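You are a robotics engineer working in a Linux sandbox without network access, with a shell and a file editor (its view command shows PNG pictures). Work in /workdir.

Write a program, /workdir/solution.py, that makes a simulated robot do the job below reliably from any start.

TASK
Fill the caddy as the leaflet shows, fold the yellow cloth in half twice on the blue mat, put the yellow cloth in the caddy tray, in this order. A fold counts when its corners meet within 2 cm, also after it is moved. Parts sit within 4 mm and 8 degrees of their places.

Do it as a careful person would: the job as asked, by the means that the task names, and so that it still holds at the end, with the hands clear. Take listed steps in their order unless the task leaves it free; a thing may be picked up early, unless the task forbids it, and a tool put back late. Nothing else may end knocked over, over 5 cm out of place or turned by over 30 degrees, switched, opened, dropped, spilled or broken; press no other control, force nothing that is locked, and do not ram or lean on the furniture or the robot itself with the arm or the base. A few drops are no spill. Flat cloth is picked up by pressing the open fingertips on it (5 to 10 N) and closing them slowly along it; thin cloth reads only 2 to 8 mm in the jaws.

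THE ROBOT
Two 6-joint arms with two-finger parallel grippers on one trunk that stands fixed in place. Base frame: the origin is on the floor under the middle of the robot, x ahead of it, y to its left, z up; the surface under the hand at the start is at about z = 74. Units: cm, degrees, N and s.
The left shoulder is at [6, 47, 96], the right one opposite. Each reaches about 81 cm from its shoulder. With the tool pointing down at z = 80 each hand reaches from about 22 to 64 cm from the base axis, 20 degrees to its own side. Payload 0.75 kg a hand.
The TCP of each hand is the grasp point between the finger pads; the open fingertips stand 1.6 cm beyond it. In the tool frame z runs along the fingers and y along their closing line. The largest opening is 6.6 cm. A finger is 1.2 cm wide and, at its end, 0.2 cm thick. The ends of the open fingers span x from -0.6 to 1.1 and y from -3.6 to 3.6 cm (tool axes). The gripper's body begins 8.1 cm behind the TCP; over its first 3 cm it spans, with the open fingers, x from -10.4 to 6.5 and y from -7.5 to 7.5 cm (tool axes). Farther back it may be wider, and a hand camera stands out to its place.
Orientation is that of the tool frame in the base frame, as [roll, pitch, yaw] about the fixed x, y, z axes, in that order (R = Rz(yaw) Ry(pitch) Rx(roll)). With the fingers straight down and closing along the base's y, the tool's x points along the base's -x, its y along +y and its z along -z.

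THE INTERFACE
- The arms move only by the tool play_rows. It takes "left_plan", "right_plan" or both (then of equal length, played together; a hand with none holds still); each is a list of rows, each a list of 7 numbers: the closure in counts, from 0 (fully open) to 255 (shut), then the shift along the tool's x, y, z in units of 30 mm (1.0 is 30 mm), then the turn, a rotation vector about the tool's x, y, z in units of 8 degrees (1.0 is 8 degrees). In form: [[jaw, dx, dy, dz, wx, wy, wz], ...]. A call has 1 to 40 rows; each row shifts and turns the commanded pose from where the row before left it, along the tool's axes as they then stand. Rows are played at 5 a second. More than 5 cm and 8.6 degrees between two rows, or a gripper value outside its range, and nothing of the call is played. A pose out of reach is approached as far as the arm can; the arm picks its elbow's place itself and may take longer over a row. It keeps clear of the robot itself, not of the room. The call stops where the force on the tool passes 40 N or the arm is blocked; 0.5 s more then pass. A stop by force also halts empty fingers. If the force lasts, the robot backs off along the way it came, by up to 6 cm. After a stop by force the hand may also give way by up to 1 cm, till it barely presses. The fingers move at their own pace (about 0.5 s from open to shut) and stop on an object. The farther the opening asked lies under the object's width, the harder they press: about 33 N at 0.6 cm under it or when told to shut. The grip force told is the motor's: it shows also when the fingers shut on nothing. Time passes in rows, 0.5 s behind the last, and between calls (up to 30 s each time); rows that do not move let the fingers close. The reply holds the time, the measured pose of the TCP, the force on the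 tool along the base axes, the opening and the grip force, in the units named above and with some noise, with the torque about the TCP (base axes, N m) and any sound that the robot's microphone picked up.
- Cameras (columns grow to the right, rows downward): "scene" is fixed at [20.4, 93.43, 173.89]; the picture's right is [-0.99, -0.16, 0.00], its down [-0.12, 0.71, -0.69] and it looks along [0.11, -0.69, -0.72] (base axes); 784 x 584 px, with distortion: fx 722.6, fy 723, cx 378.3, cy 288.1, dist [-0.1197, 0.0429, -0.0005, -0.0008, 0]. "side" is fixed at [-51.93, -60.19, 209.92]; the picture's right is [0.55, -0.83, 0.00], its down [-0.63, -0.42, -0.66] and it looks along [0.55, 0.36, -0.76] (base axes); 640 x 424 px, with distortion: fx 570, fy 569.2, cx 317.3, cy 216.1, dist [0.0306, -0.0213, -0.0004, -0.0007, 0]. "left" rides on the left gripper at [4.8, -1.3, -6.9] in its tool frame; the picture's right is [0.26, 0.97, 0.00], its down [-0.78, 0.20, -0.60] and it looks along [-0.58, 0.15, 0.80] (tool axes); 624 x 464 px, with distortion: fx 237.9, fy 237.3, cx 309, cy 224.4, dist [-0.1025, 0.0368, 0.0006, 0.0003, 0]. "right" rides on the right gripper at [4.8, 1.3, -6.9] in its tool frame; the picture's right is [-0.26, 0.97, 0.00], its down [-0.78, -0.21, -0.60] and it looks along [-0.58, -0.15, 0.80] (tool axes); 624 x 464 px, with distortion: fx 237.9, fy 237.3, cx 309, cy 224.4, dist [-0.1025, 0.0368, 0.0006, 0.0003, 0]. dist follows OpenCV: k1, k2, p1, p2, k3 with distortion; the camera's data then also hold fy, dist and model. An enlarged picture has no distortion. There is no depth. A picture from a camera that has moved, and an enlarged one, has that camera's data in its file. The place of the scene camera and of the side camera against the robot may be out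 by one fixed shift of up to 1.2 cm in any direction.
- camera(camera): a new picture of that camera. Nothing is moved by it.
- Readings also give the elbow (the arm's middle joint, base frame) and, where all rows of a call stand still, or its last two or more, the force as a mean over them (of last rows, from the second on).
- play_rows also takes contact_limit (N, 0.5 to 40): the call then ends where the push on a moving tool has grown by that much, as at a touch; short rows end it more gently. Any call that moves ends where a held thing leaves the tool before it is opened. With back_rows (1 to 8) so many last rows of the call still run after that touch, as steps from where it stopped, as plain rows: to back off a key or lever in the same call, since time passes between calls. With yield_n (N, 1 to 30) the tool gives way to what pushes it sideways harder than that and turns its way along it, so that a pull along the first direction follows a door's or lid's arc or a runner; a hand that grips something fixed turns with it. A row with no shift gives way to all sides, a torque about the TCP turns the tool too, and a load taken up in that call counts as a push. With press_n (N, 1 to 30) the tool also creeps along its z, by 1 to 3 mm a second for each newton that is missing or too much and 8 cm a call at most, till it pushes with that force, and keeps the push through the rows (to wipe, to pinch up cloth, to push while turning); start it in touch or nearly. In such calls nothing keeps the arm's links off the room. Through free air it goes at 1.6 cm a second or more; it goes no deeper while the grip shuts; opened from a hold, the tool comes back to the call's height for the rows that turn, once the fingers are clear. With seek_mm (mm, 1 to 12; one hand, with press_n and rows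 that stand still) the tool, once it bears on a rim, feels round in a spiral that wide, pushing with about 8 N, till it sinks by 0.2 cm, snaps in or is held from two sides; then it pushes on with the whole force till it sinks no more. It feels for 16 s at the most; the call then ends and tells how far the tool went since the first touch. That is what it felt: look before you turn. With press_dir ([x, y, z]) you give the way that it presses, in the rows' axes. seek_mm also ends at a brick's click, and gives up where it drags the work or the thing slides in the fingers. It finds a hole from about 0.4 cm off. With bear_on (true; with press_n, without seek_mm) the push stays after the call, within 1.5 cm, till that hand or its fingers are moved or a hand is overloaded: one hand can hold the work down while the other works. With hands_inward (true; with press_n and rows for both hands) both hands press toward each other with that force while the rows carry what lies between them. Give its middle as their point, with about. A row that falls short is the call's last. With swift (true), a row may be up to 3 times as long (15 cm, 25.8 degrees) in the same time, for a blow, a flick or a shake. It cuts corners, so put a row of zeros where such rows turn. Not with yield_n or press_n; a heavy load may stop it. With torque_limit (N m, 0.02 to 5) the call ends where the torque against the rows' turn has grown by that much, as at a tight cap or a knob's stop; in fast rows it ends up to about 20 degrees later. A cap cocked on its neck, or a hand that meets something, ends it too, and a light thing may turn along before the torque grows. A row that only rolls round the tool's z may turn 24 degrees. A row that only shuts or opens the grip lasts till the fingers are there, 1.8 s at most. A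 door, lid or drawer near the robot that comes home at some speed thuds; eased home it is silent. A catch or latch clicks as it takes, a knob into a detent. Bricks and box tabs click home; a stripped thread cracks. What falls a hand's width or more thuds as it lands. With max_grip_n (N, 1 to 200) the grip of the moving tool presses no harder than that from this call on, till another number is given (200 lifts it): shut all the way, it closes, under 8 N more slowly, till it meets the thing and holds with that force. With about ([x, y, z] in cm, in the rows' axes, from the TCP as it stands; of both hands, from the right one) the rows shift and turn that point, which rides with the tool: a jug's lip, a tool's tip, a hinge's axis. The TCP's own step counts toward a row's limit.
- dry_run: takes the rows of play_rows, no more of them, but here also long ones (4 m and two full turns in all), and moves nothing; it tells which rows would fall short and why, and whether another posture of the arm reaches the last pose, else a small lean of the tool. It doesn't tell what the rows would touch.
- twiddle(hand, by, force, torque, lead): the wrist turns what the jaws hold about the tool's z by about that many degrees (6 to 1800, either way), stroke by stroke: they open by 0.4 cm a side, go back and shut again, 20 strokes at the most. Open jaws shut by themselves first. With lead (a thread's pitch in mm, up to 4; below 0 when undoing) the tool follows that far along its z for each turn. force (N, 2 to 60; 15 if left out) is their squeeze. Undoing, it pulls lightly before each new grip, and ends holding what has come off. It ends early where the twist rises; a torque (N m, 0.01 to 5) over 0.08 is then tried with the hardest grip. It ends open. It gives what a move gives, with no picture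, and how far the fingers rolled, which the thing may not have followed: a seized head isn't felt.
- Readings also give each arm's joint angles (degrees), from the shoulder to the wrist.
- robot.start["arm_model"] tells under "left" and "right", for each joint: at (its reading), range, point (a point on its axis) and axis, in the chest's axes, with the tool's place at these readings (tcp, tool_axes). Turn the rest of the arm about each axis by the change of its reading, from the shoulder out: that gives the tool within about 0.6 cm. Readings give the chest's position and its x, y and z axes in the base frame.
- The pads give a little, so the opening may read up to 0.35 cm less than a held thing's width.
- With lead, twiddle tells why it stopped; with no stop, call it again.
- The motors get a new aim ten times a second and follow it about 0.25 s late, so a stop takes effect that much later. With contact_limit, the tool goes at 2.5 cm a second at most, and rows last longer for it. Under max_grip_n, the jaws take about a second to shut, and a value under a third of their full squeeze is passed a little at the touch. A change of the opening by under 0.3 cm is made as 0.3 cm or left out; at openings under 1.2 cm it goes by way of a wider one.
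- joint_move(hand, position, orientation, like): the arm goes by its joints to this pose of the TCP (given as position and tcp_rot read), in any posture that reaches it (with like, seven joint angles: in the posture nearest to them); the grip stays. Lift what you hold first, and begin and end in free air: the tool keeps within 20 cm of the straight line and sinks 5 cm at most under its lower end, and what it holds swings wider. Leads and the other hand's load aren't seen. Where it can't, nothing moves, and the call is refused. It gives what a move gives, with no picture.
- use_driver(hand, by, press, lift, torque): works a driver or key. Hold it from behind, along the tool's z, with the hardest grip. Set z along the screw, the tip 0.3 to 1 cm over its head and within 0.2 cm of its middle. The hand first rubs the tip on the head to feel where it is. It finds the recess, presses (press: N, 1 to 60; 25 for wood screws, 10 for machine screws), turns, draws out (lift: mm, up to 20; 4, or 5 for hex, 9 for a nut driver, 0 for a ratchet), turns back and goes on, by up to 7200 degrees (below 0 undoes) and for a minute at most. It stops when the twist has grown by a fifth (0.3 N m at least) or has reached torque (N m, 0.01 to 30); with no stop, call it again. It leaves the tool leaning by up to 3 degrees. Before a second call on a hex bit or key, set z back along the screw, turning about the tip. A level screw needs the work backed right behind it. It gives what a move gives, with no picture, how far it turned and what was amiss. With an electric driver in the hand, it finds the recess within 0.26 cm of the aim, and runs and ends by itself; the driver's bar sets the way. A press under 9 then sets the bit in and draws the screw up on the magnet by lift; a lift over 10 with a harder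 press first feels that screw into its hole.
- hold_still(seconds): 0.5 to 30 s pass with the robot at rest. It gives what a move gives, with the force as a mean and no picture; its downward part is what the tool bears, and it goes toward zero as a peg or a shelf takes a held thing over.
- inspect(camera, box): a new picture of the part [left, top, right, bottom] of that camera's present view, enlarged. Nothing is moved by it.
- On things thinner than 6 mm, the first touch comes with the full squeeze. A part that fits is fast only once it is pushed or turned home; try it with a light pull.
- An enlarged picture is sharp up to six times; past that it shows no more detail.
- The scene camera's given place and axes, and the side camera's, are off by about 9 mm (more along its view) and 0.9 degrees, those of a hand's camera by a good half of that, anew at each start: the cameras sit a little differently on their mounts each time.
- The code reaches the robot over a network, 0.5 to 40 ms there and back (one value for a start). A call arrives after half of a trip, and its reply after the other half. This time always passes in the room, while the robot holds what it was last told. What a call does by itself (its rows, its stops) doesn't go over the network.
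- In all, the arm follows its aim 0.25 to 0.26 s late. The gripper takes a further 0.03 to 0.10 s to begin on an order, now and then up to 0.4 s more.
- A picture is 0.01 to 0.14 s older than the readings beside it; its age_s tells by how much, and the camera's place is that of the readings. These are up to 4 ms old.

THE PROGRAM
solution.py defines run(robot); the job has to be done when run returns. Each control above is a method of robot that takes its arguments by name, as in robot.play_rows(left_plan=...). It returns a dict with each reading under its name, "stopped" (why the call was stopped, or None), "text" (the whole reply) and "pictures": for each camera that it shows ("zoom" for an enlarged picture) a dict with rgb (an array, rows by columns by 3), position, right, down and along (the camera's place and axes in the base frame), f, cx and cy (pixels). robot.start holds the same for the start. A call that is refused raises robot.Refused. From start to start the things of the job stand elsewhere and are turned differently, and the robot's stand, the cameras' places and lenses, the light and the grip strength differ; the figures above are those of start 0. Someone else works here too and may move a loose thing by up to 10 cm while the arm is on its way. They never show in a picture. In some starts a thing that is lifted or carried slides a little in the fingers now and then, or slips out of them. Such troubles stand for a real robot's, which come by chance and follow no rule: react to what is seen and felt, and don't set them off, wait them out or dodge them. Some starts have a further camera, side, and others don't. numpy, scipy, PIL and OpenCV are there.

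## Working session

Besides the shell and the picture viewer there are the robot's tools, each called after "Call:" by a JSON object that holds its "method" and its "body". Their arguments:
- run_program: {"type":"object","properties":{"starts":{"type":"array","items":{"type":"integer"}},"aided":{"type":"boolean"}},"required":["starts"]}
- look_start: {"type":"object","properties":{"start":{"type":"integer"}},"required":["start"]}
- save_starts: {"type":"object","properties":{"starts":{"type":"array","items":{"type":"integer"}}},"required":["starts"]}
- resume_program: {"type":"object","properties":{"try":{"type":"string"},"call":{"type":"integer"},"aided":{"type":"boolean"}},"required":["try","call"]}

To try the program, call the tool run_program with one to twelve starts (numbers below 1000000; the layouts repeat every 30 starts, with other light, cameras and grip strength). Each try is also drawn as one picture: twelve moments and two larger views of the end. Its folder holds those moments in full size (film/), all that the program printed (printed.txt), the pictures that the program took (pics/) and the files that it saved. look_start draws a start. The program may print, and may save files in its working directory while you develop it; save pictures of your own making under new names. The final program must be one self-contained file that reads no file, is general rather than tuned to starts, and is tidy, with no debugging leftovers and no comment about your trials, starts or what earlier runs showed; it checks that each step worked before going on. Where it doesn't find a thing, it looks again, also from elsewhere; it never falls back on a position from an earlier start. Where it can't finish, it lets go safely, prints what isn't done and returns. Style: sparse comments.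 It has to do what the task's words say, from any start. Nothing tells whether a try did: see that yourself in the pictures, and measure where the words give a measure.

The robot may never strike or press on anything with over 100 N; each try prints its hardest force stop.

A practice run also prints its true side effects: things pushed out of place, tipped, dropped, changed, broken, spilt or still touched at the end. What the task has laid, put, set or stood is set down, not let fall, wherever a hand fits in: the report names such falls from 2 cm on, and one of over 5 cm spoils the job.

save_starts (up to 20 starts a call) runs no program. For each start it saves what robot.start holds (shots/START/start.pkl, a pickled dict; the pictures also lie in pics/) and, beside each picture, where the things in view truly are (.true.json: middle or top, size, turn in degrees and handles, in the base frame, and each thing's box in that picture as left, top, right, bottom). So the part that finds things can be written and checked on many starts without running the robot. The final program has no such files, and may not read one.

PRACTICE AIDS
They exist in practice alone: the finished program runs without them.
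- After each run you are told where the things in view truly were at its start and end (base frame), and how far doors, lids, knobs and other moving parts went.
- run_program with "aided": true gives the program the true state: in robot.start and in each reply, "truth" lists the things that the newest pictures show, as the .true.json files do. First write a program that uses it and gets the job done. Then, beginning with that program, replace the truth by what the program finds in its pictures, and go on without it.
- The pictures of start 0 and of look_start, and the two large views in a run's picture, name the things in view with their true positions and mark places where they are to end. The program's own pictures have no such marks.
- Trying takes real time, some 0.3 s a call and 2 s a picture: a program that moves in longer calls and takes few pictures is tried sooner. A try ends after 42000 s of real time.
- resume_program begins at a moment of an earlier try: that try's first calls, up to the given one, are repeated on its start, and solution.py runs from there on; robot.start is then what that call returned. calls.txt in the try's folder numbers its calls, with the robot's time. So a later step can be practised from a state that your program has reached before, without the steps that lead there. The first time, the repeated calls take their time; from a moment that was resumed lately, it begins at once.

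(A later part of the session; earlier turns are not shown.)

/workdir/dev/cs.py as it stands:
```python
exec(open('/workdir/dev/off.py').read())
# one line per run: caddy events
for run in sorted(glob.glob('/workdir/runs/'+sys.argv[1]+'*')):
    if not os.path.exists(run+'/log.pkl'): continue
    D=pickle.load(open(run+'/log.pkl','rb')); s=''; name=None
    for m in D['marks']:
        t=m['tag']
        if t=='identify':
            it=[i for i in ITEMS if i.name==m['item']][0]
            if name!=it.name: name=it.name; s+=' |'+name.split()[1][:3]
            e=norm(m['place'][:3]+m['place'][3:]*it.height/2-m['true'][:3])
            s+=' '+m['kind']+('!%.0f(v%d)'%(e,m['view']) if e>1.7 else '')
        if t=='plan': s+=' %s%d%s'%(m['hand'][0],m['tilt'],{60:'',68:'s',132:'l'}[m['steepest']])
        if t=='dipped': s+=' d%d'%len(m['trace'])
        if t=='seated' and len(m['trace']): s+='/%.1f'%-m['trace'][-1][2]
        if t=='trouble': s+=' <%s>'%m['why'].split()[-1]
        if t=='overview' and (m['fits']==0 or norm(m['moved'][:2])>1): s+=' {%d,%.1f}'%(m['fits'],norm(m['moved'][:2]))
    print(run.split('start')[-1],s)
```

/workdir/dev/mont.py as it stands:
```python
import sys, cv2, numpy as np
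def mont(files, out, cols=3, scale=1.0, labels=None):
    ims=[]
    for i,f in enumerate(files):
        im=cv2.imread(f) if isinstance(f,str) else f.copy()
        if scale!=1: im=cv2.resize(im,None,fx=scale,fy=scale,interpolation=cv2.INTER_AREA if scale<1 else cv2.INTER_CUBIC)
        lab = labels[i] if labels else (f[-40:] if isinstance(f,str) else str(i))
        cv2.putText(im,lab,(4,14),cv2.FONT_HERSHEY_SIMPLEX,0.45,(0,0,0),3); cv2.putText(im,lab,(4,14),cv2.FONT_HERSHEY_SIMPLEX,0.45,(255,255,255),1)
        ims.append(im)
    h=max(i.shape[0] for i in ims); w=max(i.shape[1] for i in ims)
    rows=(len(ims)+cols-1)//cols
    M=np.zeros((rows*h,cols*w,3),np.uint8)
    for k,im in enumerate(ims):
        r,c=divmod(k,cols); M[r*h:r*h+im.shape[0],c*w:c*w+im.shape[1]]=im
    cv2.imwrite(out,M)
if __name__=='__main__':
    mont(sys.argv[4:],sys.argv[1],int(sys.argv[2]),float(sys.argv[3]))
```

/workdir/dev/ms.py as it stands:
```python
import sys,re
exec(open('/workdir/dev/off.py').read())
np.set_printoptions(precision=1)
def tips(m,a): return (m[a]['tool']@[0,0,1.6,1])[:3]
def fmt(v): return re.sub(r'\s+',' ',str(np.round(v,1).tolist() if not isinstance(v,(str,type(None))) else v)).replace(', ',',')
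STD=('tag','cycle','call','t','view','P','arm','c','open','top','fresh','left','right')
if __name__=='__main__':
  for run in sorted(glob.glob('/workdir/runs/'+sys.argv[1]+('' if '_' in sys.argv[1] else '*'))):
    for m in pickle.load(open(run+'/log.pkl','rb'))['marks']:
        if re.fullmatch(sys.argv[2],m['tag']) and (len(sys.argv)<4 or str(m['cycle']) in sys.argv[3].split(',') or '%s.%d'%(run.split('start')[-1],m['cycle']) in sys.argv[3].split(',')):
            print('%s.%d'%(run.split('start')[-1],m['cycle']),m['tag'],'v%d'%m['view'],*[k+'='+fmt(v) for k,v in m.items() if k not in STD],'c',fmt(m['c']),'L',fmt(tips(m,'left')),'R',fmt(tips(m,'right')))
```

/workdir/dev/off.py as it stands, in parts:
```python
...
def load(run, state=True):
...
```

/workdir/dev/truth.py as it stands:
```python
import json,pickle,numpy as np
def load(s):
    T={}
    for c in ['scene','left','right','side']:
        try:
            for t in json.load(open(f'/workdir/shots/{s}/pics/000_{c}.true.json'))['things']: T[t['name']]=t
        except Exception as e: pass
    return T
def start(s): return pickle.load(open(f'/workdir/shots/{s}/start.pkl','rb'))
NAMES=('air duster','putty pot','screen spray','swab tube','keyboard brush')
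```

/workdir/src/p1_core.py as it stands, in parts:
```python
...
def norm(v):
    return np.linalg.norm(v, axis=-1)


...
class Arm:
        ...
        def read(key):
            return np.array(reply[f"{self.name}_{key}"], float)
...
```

```bash
cd /workdir; python3 dev/cs.py 068 | cut -c1-420; cat > dev/cc.py <<'E'
exec(open('/workdir/dev/off.py').read())
# one line per cycle
def spread(c): return norm(c[:,None]-c).max()
for run in sorted(glob.glob('/workdir/runs/'+sys.argv[1]+('' if '_' in sys.argv[1] else '*'))):
    cy=None
    for m in pickle.load(open(run+'/log.pkl','rb'))['marks']:
        t,c=m['tag'],m['c']; s=''
        if t in('found','spread','turned'): s='%s%.0f'%(t[0].upper(),100*m['open'])
        if t=='smoothed': s='m%.0f/%.1f'%(100*m['open'],max(m['lack']))
        if t=='passed': s='pass%.1f'%m['gap'][0]
        if t=='strip': d=np.sort(norm(c[:,None]-c),1)[:,1]; s='STRIP %.1f %.1f'%(d[c[:,1].argmin()],d[c[:,1].argmax()])
        if t in('square','stored'): s='%s %.1f'%(t.upper(),spread(c))
        if t=='fail': s='<%s>'%m['why'][-28:].strip()
        if s:
            if cy!=m['cycle']: cy=m['cycle']; print('\n%s.%d'%(run.split('start')[-1],cy),end='')
            print('',s,end='')
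E
python3 dev/cc.py 068
```

```text
31  {3,1.8} |dus S r52 d3/2.5 W |pot S r56 <hand> S r56 d2/2.5 W |spr S r36 d4/2.5 W |tub S r44 d2/2.4 W |bru S r40 d6/2.3 W
32  |dus S r16 d9 d9/2.3 W |pot S r8 d4/2.5 W |spr S r0 d4/2.7 W |tub S r0 d4/2.7 {3,2.2} S!3(v53) r0 <hand> L
34  |dus S l12 d4/2.5 W |pot S l8s S l60 d2/2.4 W |spr S r52 d7/2.3 W |tub S r48 d4/2.6 W |bru S r48 d1/2.7 W
36  |dus S l24 d4/2.4 W |pot S r0s <hand> S r48 d2/2.4 W |spr S r52 d2/2.5 W |tub S r48 d2/2.4 W |bru S r40 d4/2.5 W
38  |dus S l16 d4/2.6 W |pot S r0s <hand> S l8s S r32 d4/2.3 W |spr S r20 d3/2.4 W |tub S r16 d8/2.3 W |bru S r12 d5/2.5 R!3(v68) r12 <hand> R!3(v72) r12 d9 d9 d9 <well> {3,14.7} R!3(v79) r12 <hand> L r48 d6/2.3 L!2(v88) r-108l <hand> S r12 d4/2.9 S!3(v97) r12 <hand>
46  |dus S r24 d5/2.3 W |pot S r16 d5/2.4 W |spr S r8 d3/2.6 W |tub S r0 d4/2.6 W |bru S r12 d6/2.6 W
50  |dus S r12 d4/2.7 W |pot S r12 d4/2.6 W |spr ?!98(v39) S r4 d4/2.6 W |tub S r8 d4/2.7 W |bru S r16 d2/2.5 W
55  |dus S r32 d3/2.3 W |pot S r20 d4/2.3 W |spr S r12 d5/2.4 W |tub S r4 d4/2.3 W |bru S r16 d4/2.4 W
58  {3,3.4} |dus S r56 d7/0.2 d9/2.3 W |pot S r40 d2/2.5 W |spr S r28 d4/2.6 W |tub S r20 d4/2.6 W |bru S r28 d4/2.6 W
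59  |dus S l28 d4/1.5 W |pot S r24 d7/2.4 W |spr S r16 <hand> S r16 d4/2.6 W |tub S r16 d4/2.7 W |bru S r16 d6/2.4 W

31.1 F23 S85 m90/4.1 T92 m94/4.7 T90 m84/0.8 T90 <the cloth does not lie flat>
31.2 F90 m83/0.5 T90 m83/0.2 T89 m81/0.6 T90 <the cloth does not lie flat>
31.3 F90 m85/0.4 T89 m84/0.3 T90 m84/0.4 T86 <the cloth does not lie flat>
31.4 F86 m83/0.6 T90 m84/0.3 T87 m83/0.5 T90 <the cloth does not lie flat>
31.5 F90 m85/0.3 T98 m98/0.6 STRIP 1.5 2.9 SQUARE 4.5 STORED 4.1
31.6 F41 S73 m86/0.4 T87 m80/0.3 T89 m83/0.3 T87 <the cloth does not lie flat>
32.1 F21 S83 m90/3.6 T80 m76/0.9 T72 <the cloth does not lie flat>
32.2 F72 S65 <the cloth does not lie flat>
32.3 F65 S71 m84/0.9 T84 m80/0.3 T83 m92/0.9 T93 <the cloth does not lie flat>
32.4 F93 m94/0.6 T79 m95/0.9 T70 <the cloth does not lie flat>
32.5 F70 S41 <the cloth does not lie flat>
32.6 F41 S61 <the cloth does not lie flat>
32.7 F61 S74 <the cloth does not lie flat>
32.8 F74 <no corner trails behind>
34.1 F25 <no corner trails behind>
34.2 F39 S34 <the cloth does not lie flat>
34.3 F34 S62 <the cloth does not lie flat>
34.4 F62 S67 <the cloth does not lie flat>
34.5 F67 S64 <the cloth does not lie flat>
34.6 F64 S58 <the cloth does not lie flat>
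34.7 F58 S46 <the cloth does not lie flat>
34.8 F46 S38 <the cloth does not lie flat>
34.9 F38 S71 m76/1.6 <and does not reach the cloth>
34.10 F76 m83/1.5 <and does not reach the cloth>
34.11 F83 m90/1.6 <and does not reach the cloth>
34.12 F90 <and does not reach the cloth>
34.13 F90 <and does not reach the cloth>
34.14 F90 <and does not reach the cloth>
34.15 F90 <and does not reach the cloth>
36.1 F22 S44 <the cloth does not lie flat>
36.2 F44 S65 <the cloth does not lie flat>
36.3 F65 S77 m86/1.7 T71 <the cloth does not lie flat>
36.4 F71 S61 <the cloth does not lie flat>
36.5 F61 S61 <the cloth does not lie flat>
36.6 F61 S55 <the cloth does not lie flat>
36.7 F55 <the cloth does not hang open>
36.8 F33 S85 m91/1.2 T73 <the cloth does not lie flat>
36.9 F73 S63 <the cloth does not lie flat>
38.1 F29 S68 <the cloth does not lie flat>
38.2 F68 <and does not reach the cloth>
38.3 F68 S56 <the cloth does not lie flat>
38.4 F56 <the cloth does not hang open>
38.5 F32 <the cloth does not hang open>
38.6 F32 <no corner trails behind>
38.7 F31 S68 <the cloth does not lie flat>
38.8 F68 <and does not reach the cloth>
38.9 F68 S65 <the cloth does not lie flat>
38.10 F65 S61 <the cloth does not lie flat>
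38.11 F61 <and does not reach the cloth>
38.12 F61 <s lowest corner was not seen>
38.13 F23 <and does not reach the cloth>
38.14 F23 <and does not reach the cloth>
38.15 F23 <and does not reach the cloth>
38.16 F23 <and does not reach the cloth>
46.1 F25 S89 m94/2.2 T98 m98/0.7 STRIP 4.1 1.5 SQUARE 6.8 <the second fold is not even>
46.2 F28 S88 m93/1.9 T98 m94/0.6 T88 m80/0.6 T97 <the cloth does not lie flat>
46.3 F97 m96/0.6 T86 m81/0.7 T98 m95/1.2 T87 <the cloth does not lie flat>
46.4 F87 m81/1.0 T97 m96/2.7 T87 m81/0.7 T86 <the cloth does not lie flat>
46.5 F86 m80/1.2 T87 m80/0.9 T96 m94/1.1 T97 <the cloth does not lie flat>
46.6 F97 m95/1.2 T93 m87/0.9 T81 m75/0.9 T97 <the cloth does not lie flat>
50.1 F22 S81 m92/0.7 T89 m80/0.3 T85 m79/0.4 T89 <the cloth does not lie flat>
50.2 F89 m84/0.3 T85 m83/0.4 T89 m84/0.4 T86 <the cloth does not lie flat>
50.3 F86 m81/1.2 T89 m82/0.5 T90 m85/0.7 T89 <the cloth does not lie flat>
50.4 F89 m84/0.3 T87 m81/1.0 T89 m83/0.3 T89 <the cloth does not lie flat>
50.5 F89 m85/0.9 T98 m96/0.3 STRIP 1.8 3.0 SQUARE 4.8 STORED 4.5
50.6 F45 <no corner trails behind>
50.7 F37 S66 <the cloth does not lie flat>
55.1 F30 S92 m98/0.6 STRIP 0.6 0.5 SQUARE 4.8 STORED 3.8
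55.2 F39 S73 m92/0.8 T91 m84/0.7 T90 m86/0.6 T89 <the cloth does not lie flat>
55.3 F89 m84/1.3 T89 m84/0.6 T88 m85/1.2 T89 <the cloth does not lie flat>
55.4 F89 m83/0.8 T89 m83/1.0 T89 m83/0.8 T90 <the cloth does not lie flat>
55.5 F90 m85/1.0 T88 m85/0.7 T90 m86/1.1 T89 <the cloth does not lie flat>
55.6 F89 m86/0.8 T90 m85/1.1 T89 m85/0.8 T89 <the cloth does not lie flat>
58.1 F28 S77 <the cloth does not lie flat>
58.2 F77 S65 <the cloth does not lie flat>
58.3 F65 S73 <and does not reach the cloth>
58.4 F73 <and does not reach the cloth>
58.5 F73 <and does not reach the cloth>
58.6 F73 <and does not reach the cloth>
58.7 F73 <and does not reach the cloth>
59.1 F20 <a move was stopped>
59.2 F55 S84 m93/2.4 T91 m91/2.3 T89 m86/0.6 T89 <the cloth does not lie flat>
59.3 F89 m85/0.2 T90 m86/0.4 T88 m84/0.6 T86 <the cloth does not lie flat>
59.4 F86 m80/0.8 T89 m85/0.7 T86 m81/0.7 T88 <the cloth does not lie flat>
59.5 F88 m84/0.9 T88 m82/0.7 T88 m83/1.0 T86 <the cloth does not lie flat>
59.6 F86 m81/0.6 T88 m83/0.8 T87 m83/0.5 T89 <the cloth does not lie flat>
```

```bash
cd /workdir; python3 dev/tg.py 068 'found|stretched|smoothed|hung|turned' 6 55.3,46.1
```

```text
21
```

View /workdir/view/a.png

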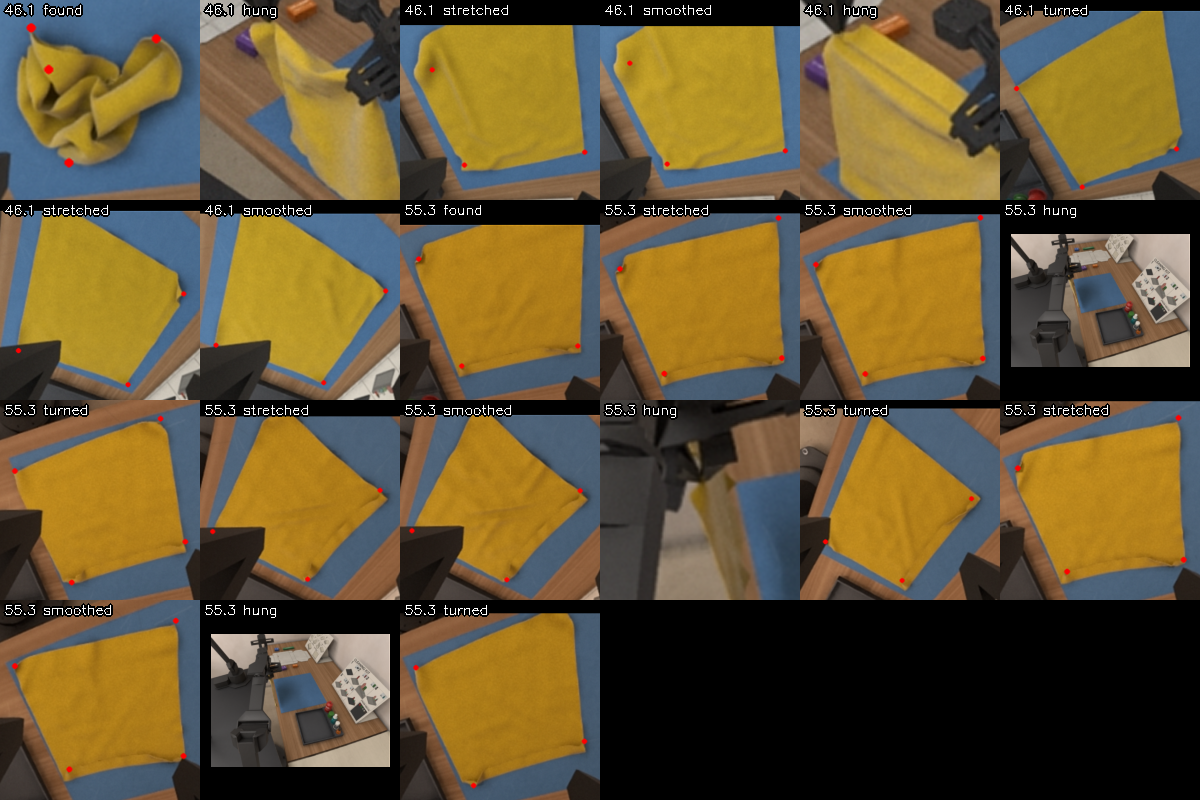

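```bash
cd /workdir; python3 dev/ms.py 068 'hung1|strip|combed2|over|square|stored' 31.5,46.1,50.5,55.1 | sed 's/ L \[.*//; s/ corners=[^ ]*//; s/ lack=[^ ]*//; s/ area.* c / c /' | cut -c1-200; python3 dev/tg.py 068 'strip|over|square|close2' 4 31.5,46.1,50.5,55.1
```

```text
31.5 hung1 v375 span=22.7 leans=[27.6,5.5] c [[45.9,31.8,77.8],[47.1,2.7,76.4],[46.1,1.7,76.2],[45.4,30.4,76.2]]
31.5 strip v378 sides=[14.7,29.7,15.4,30.7] c [[37.4,31.2,74.5],[35.1,1.8,74.3],[34.9,0.4,74.7],[35.0,29.5,74.3]]
31.5 combed2 v386 c [[24.2,10.7,76.9],[25.9,10.3,77.1],[26.0,7.9,78.6],[24.2,10.0,79.0]]
31.5 over v388 c [[37.5,33.7,74.3],[37.4,31.9,74.3],[34.8,30.9,75.3],[36.7,33.6,75.8]]
31.5 square v390 yaw=4.4 sides=[14.3,14.9,16.1,16.2] c [[36.7,26.1,74.8],[36.7,25.6,74.3],[33.4,23.0,74.7],[36.0,24.5,74.6]]
31.5 stored v396 c [[49.2,-11.0,75.3],[49.1,-11.2,74.6],[46.1,-13.7,74.9],[48.9,-12.8,74.9]]
46.1 hung1 v126 span=23.4 leans=[27.4,5.7] c [[52.0,1.0,78.1],[45.3,1.8,75.9],[51.5,30.3,75.6],[52.4,28.7,76.0]]
46.1 strip v129 sides=[15.4,29.4,15.0,30.9] c [[40.2,0.4,74.3],[36.4,1.7,74.9],[38.6,31.0,74.3],[39.0,29.6,74.6]]
46.1 combed2 v137 c [[24.7,10.8,77.8],[28.9,8.9,80.3],[24.8,7.5,80.7],[25.9,9.1,81.0]]
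46.1 over v139 c [[40.7,33.5,75.0],[39.5,27.4,74.9],[37.4,30.9,75.0],[39.1,30.5,75.6]]
46.1 square v141 yaw=0.0 sides=[14.5,14.9,15.9,18.1] c [[39.9,26.9,74.7],[38.6,20.2,74.3],[36.6,24.4,74.3],[38.0,24.0,74.8]]
50.5 hung1 v344 span=23.6 leans=[5.5,5.5] c [[45.1,21.0,77.9],[48.0,-7.4,76.6],[46.4,-9.1,76.4],[43.4,19.2,76.3]]
50.5 strip v347 sides=[15.1,29.4,15.1,31.4] c [[35.1,20.4,74.6],[36.2,-8.6,75.2],[35.6,-10.1,74.3],[32.7,18.6,74.3]]
50.5 combed2 v355 c [[24.4,9.6,77.4],[25.5,9.9,77.7],[28.6,8.2,79.2],[25.5,8.2,79.1]]
50.5 over v357 c [[29.7,28.0,74.1],[30.4,26.9,74.3],[29.4,23.7,75.6],[28.6,26.9,75.5]]
50.5 square v359 yaw=8.4 sides=[14.3,15.0,16.8,16.7] c [[30.5,21.1,75.2],[30.8,20.7,74.3],[27.8,17.1,75.1],[28.7,19.3,74.7]]
50.5 stored v365 c [[44.0,-23.6,75.4],[44.3,-23.7,74.5],[40.8,-26.5,75.2],[41.9,-25.2,74.9]]
55.1 hung1 v98 span=22.8 leans=[31.6,8.0] c [[50.6,35.5,75.8],[46.5,6.3,75.0],[46.2,5.8,74.4],[49.4,35.3,75.8]]
55.1 strip v101 sides=[14.8,29.6,14.4,29.7] c [[38.0,35.6,74.6],[33.3,6.3,74.7],[32.8,6.1,75.0],[37.7,35.3,74.9]]
55.1 combed2 v109 c [[24.2,9.3,75.4],[26.7,9.2,78.5],[27.0,8.0,78.5],[23.9,8.9,78.2]]
55.1 over v111 c [[38.0,31.6,74.3],[39.0,31.6,74.7],[37.4,31.2,74.9],[38.5,35.3,74.8]]
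55.1 square v113 yaw=-6.8 sides=[14.5,15.4,14.1,17.6] c [[37.5,28.8,74.3],[37.1,25.3,74.3],[35.5,24.4,74.3],[36.6,26.1,75.1]]
55.1 stored v119 c [[42.0,-2.1,75.2],[41.4,-5.1,74.6],[40.2,-5.4,74.5],[40.6,-4.5,75.2]]
16
```

View /workdir/view/a.png

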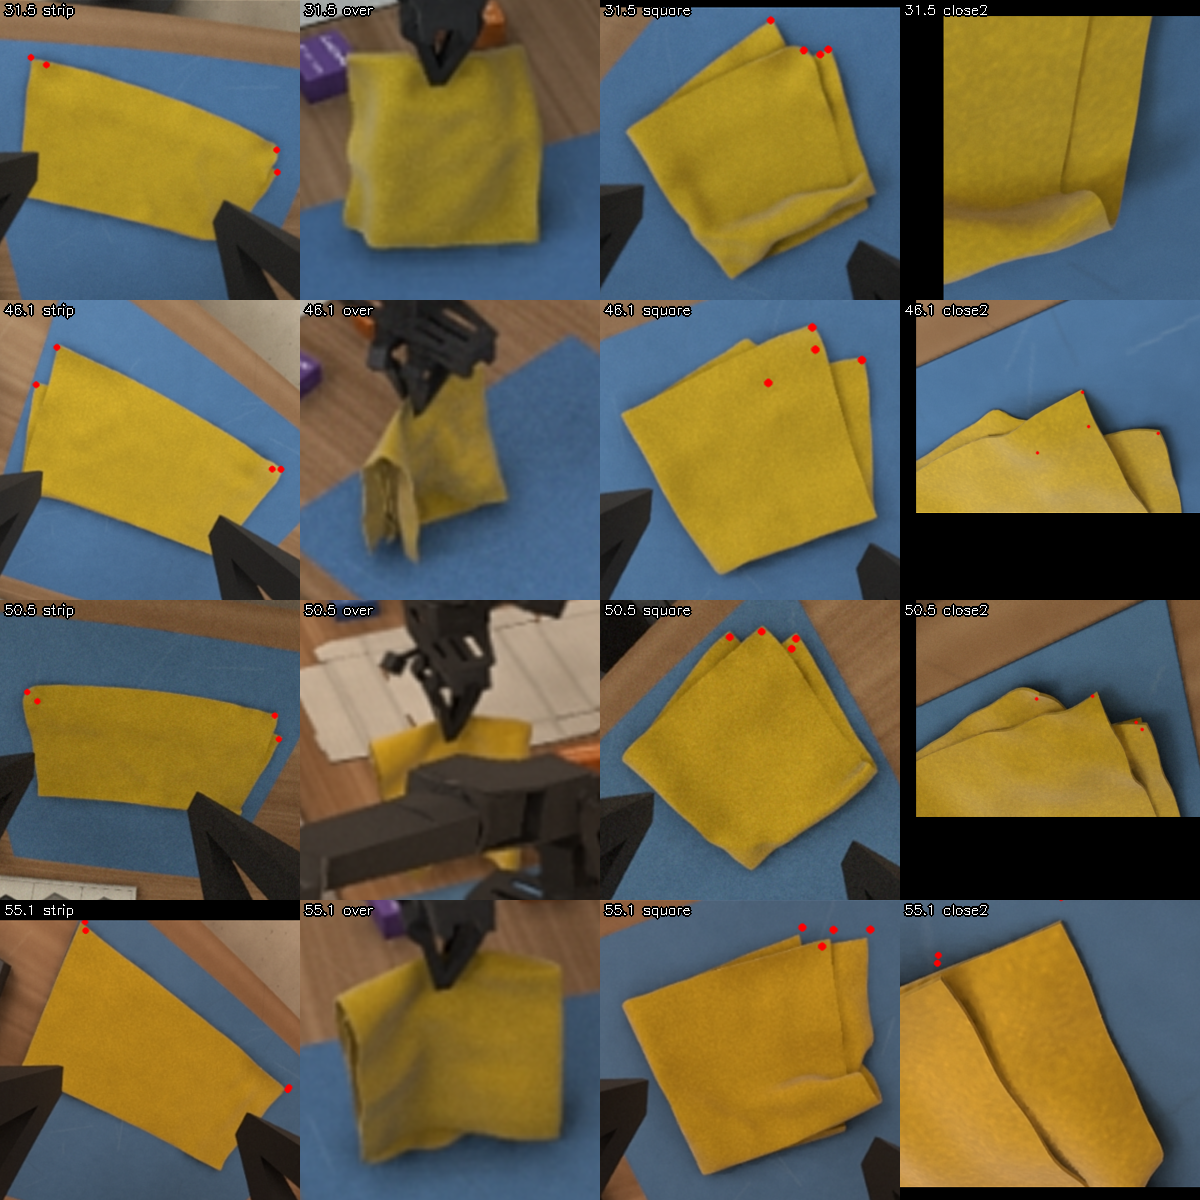

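```bash
cd /workdir && wc -l src/*.py dev/*.py | tail -60
```

```text
    17 dev/f2.py
    12 dev/fe.py
    10 dev/fell.py
    21 dev/fric.py
    14 dev/g2.py
    41 dev/hook.py
    13 dev/ic.py
    25 dev/ie.py
    10 dev/it.py
    12 dev/jumps.py
    53 dev/kin.py
    31 dev/kin2.py
    35 dev/lib0.py
    12 dev/lint.py
    25 dev/meas1.py
    17 dev/mont.py
    11 dev/ms.py
    40 dev/off.py
    10 dev/pics.py
    10 dev/plans.py
    22 dev/rc.py
    10 dev/res.py
    12 dev/rs.py
     5 dev/st.py
     5 dev/st37.py
     7 dev/state.py
     8 dev/t1.py
    15 dev/t10.py
    11 dev/t11.py
     7 dev/t12.py
    12 dev/t13.py
    19 dev/t14.py
     7 dev/t2.py
    15 dev/t3.py
    17 dev/t4.py
    13 dev/t5.py
    13 dev/t6.py
     8 dev/t7.py
     9 dev/t8.py
    16 dev/t9.py
    12 dev/te.py
    16 dev/tg.py
    15 dev/tp.py
   100 dev/trk.py
    10 dev/truth.py
    15 dev/tt.py
     4 dev/tv.py
    11 dev/vw.py
    13 dev/x1.py
    20 dev/x2.py
    10 dev/x3.py
     9 dev/x4.py
     6 dev/x5.py
    22 dev/x6.py
    19 dev/x7.py
    15 dev/y1.py
     4 dev/y2.py
    12 dev/zm.py
     9 dev/zs.py
  3352 total
```

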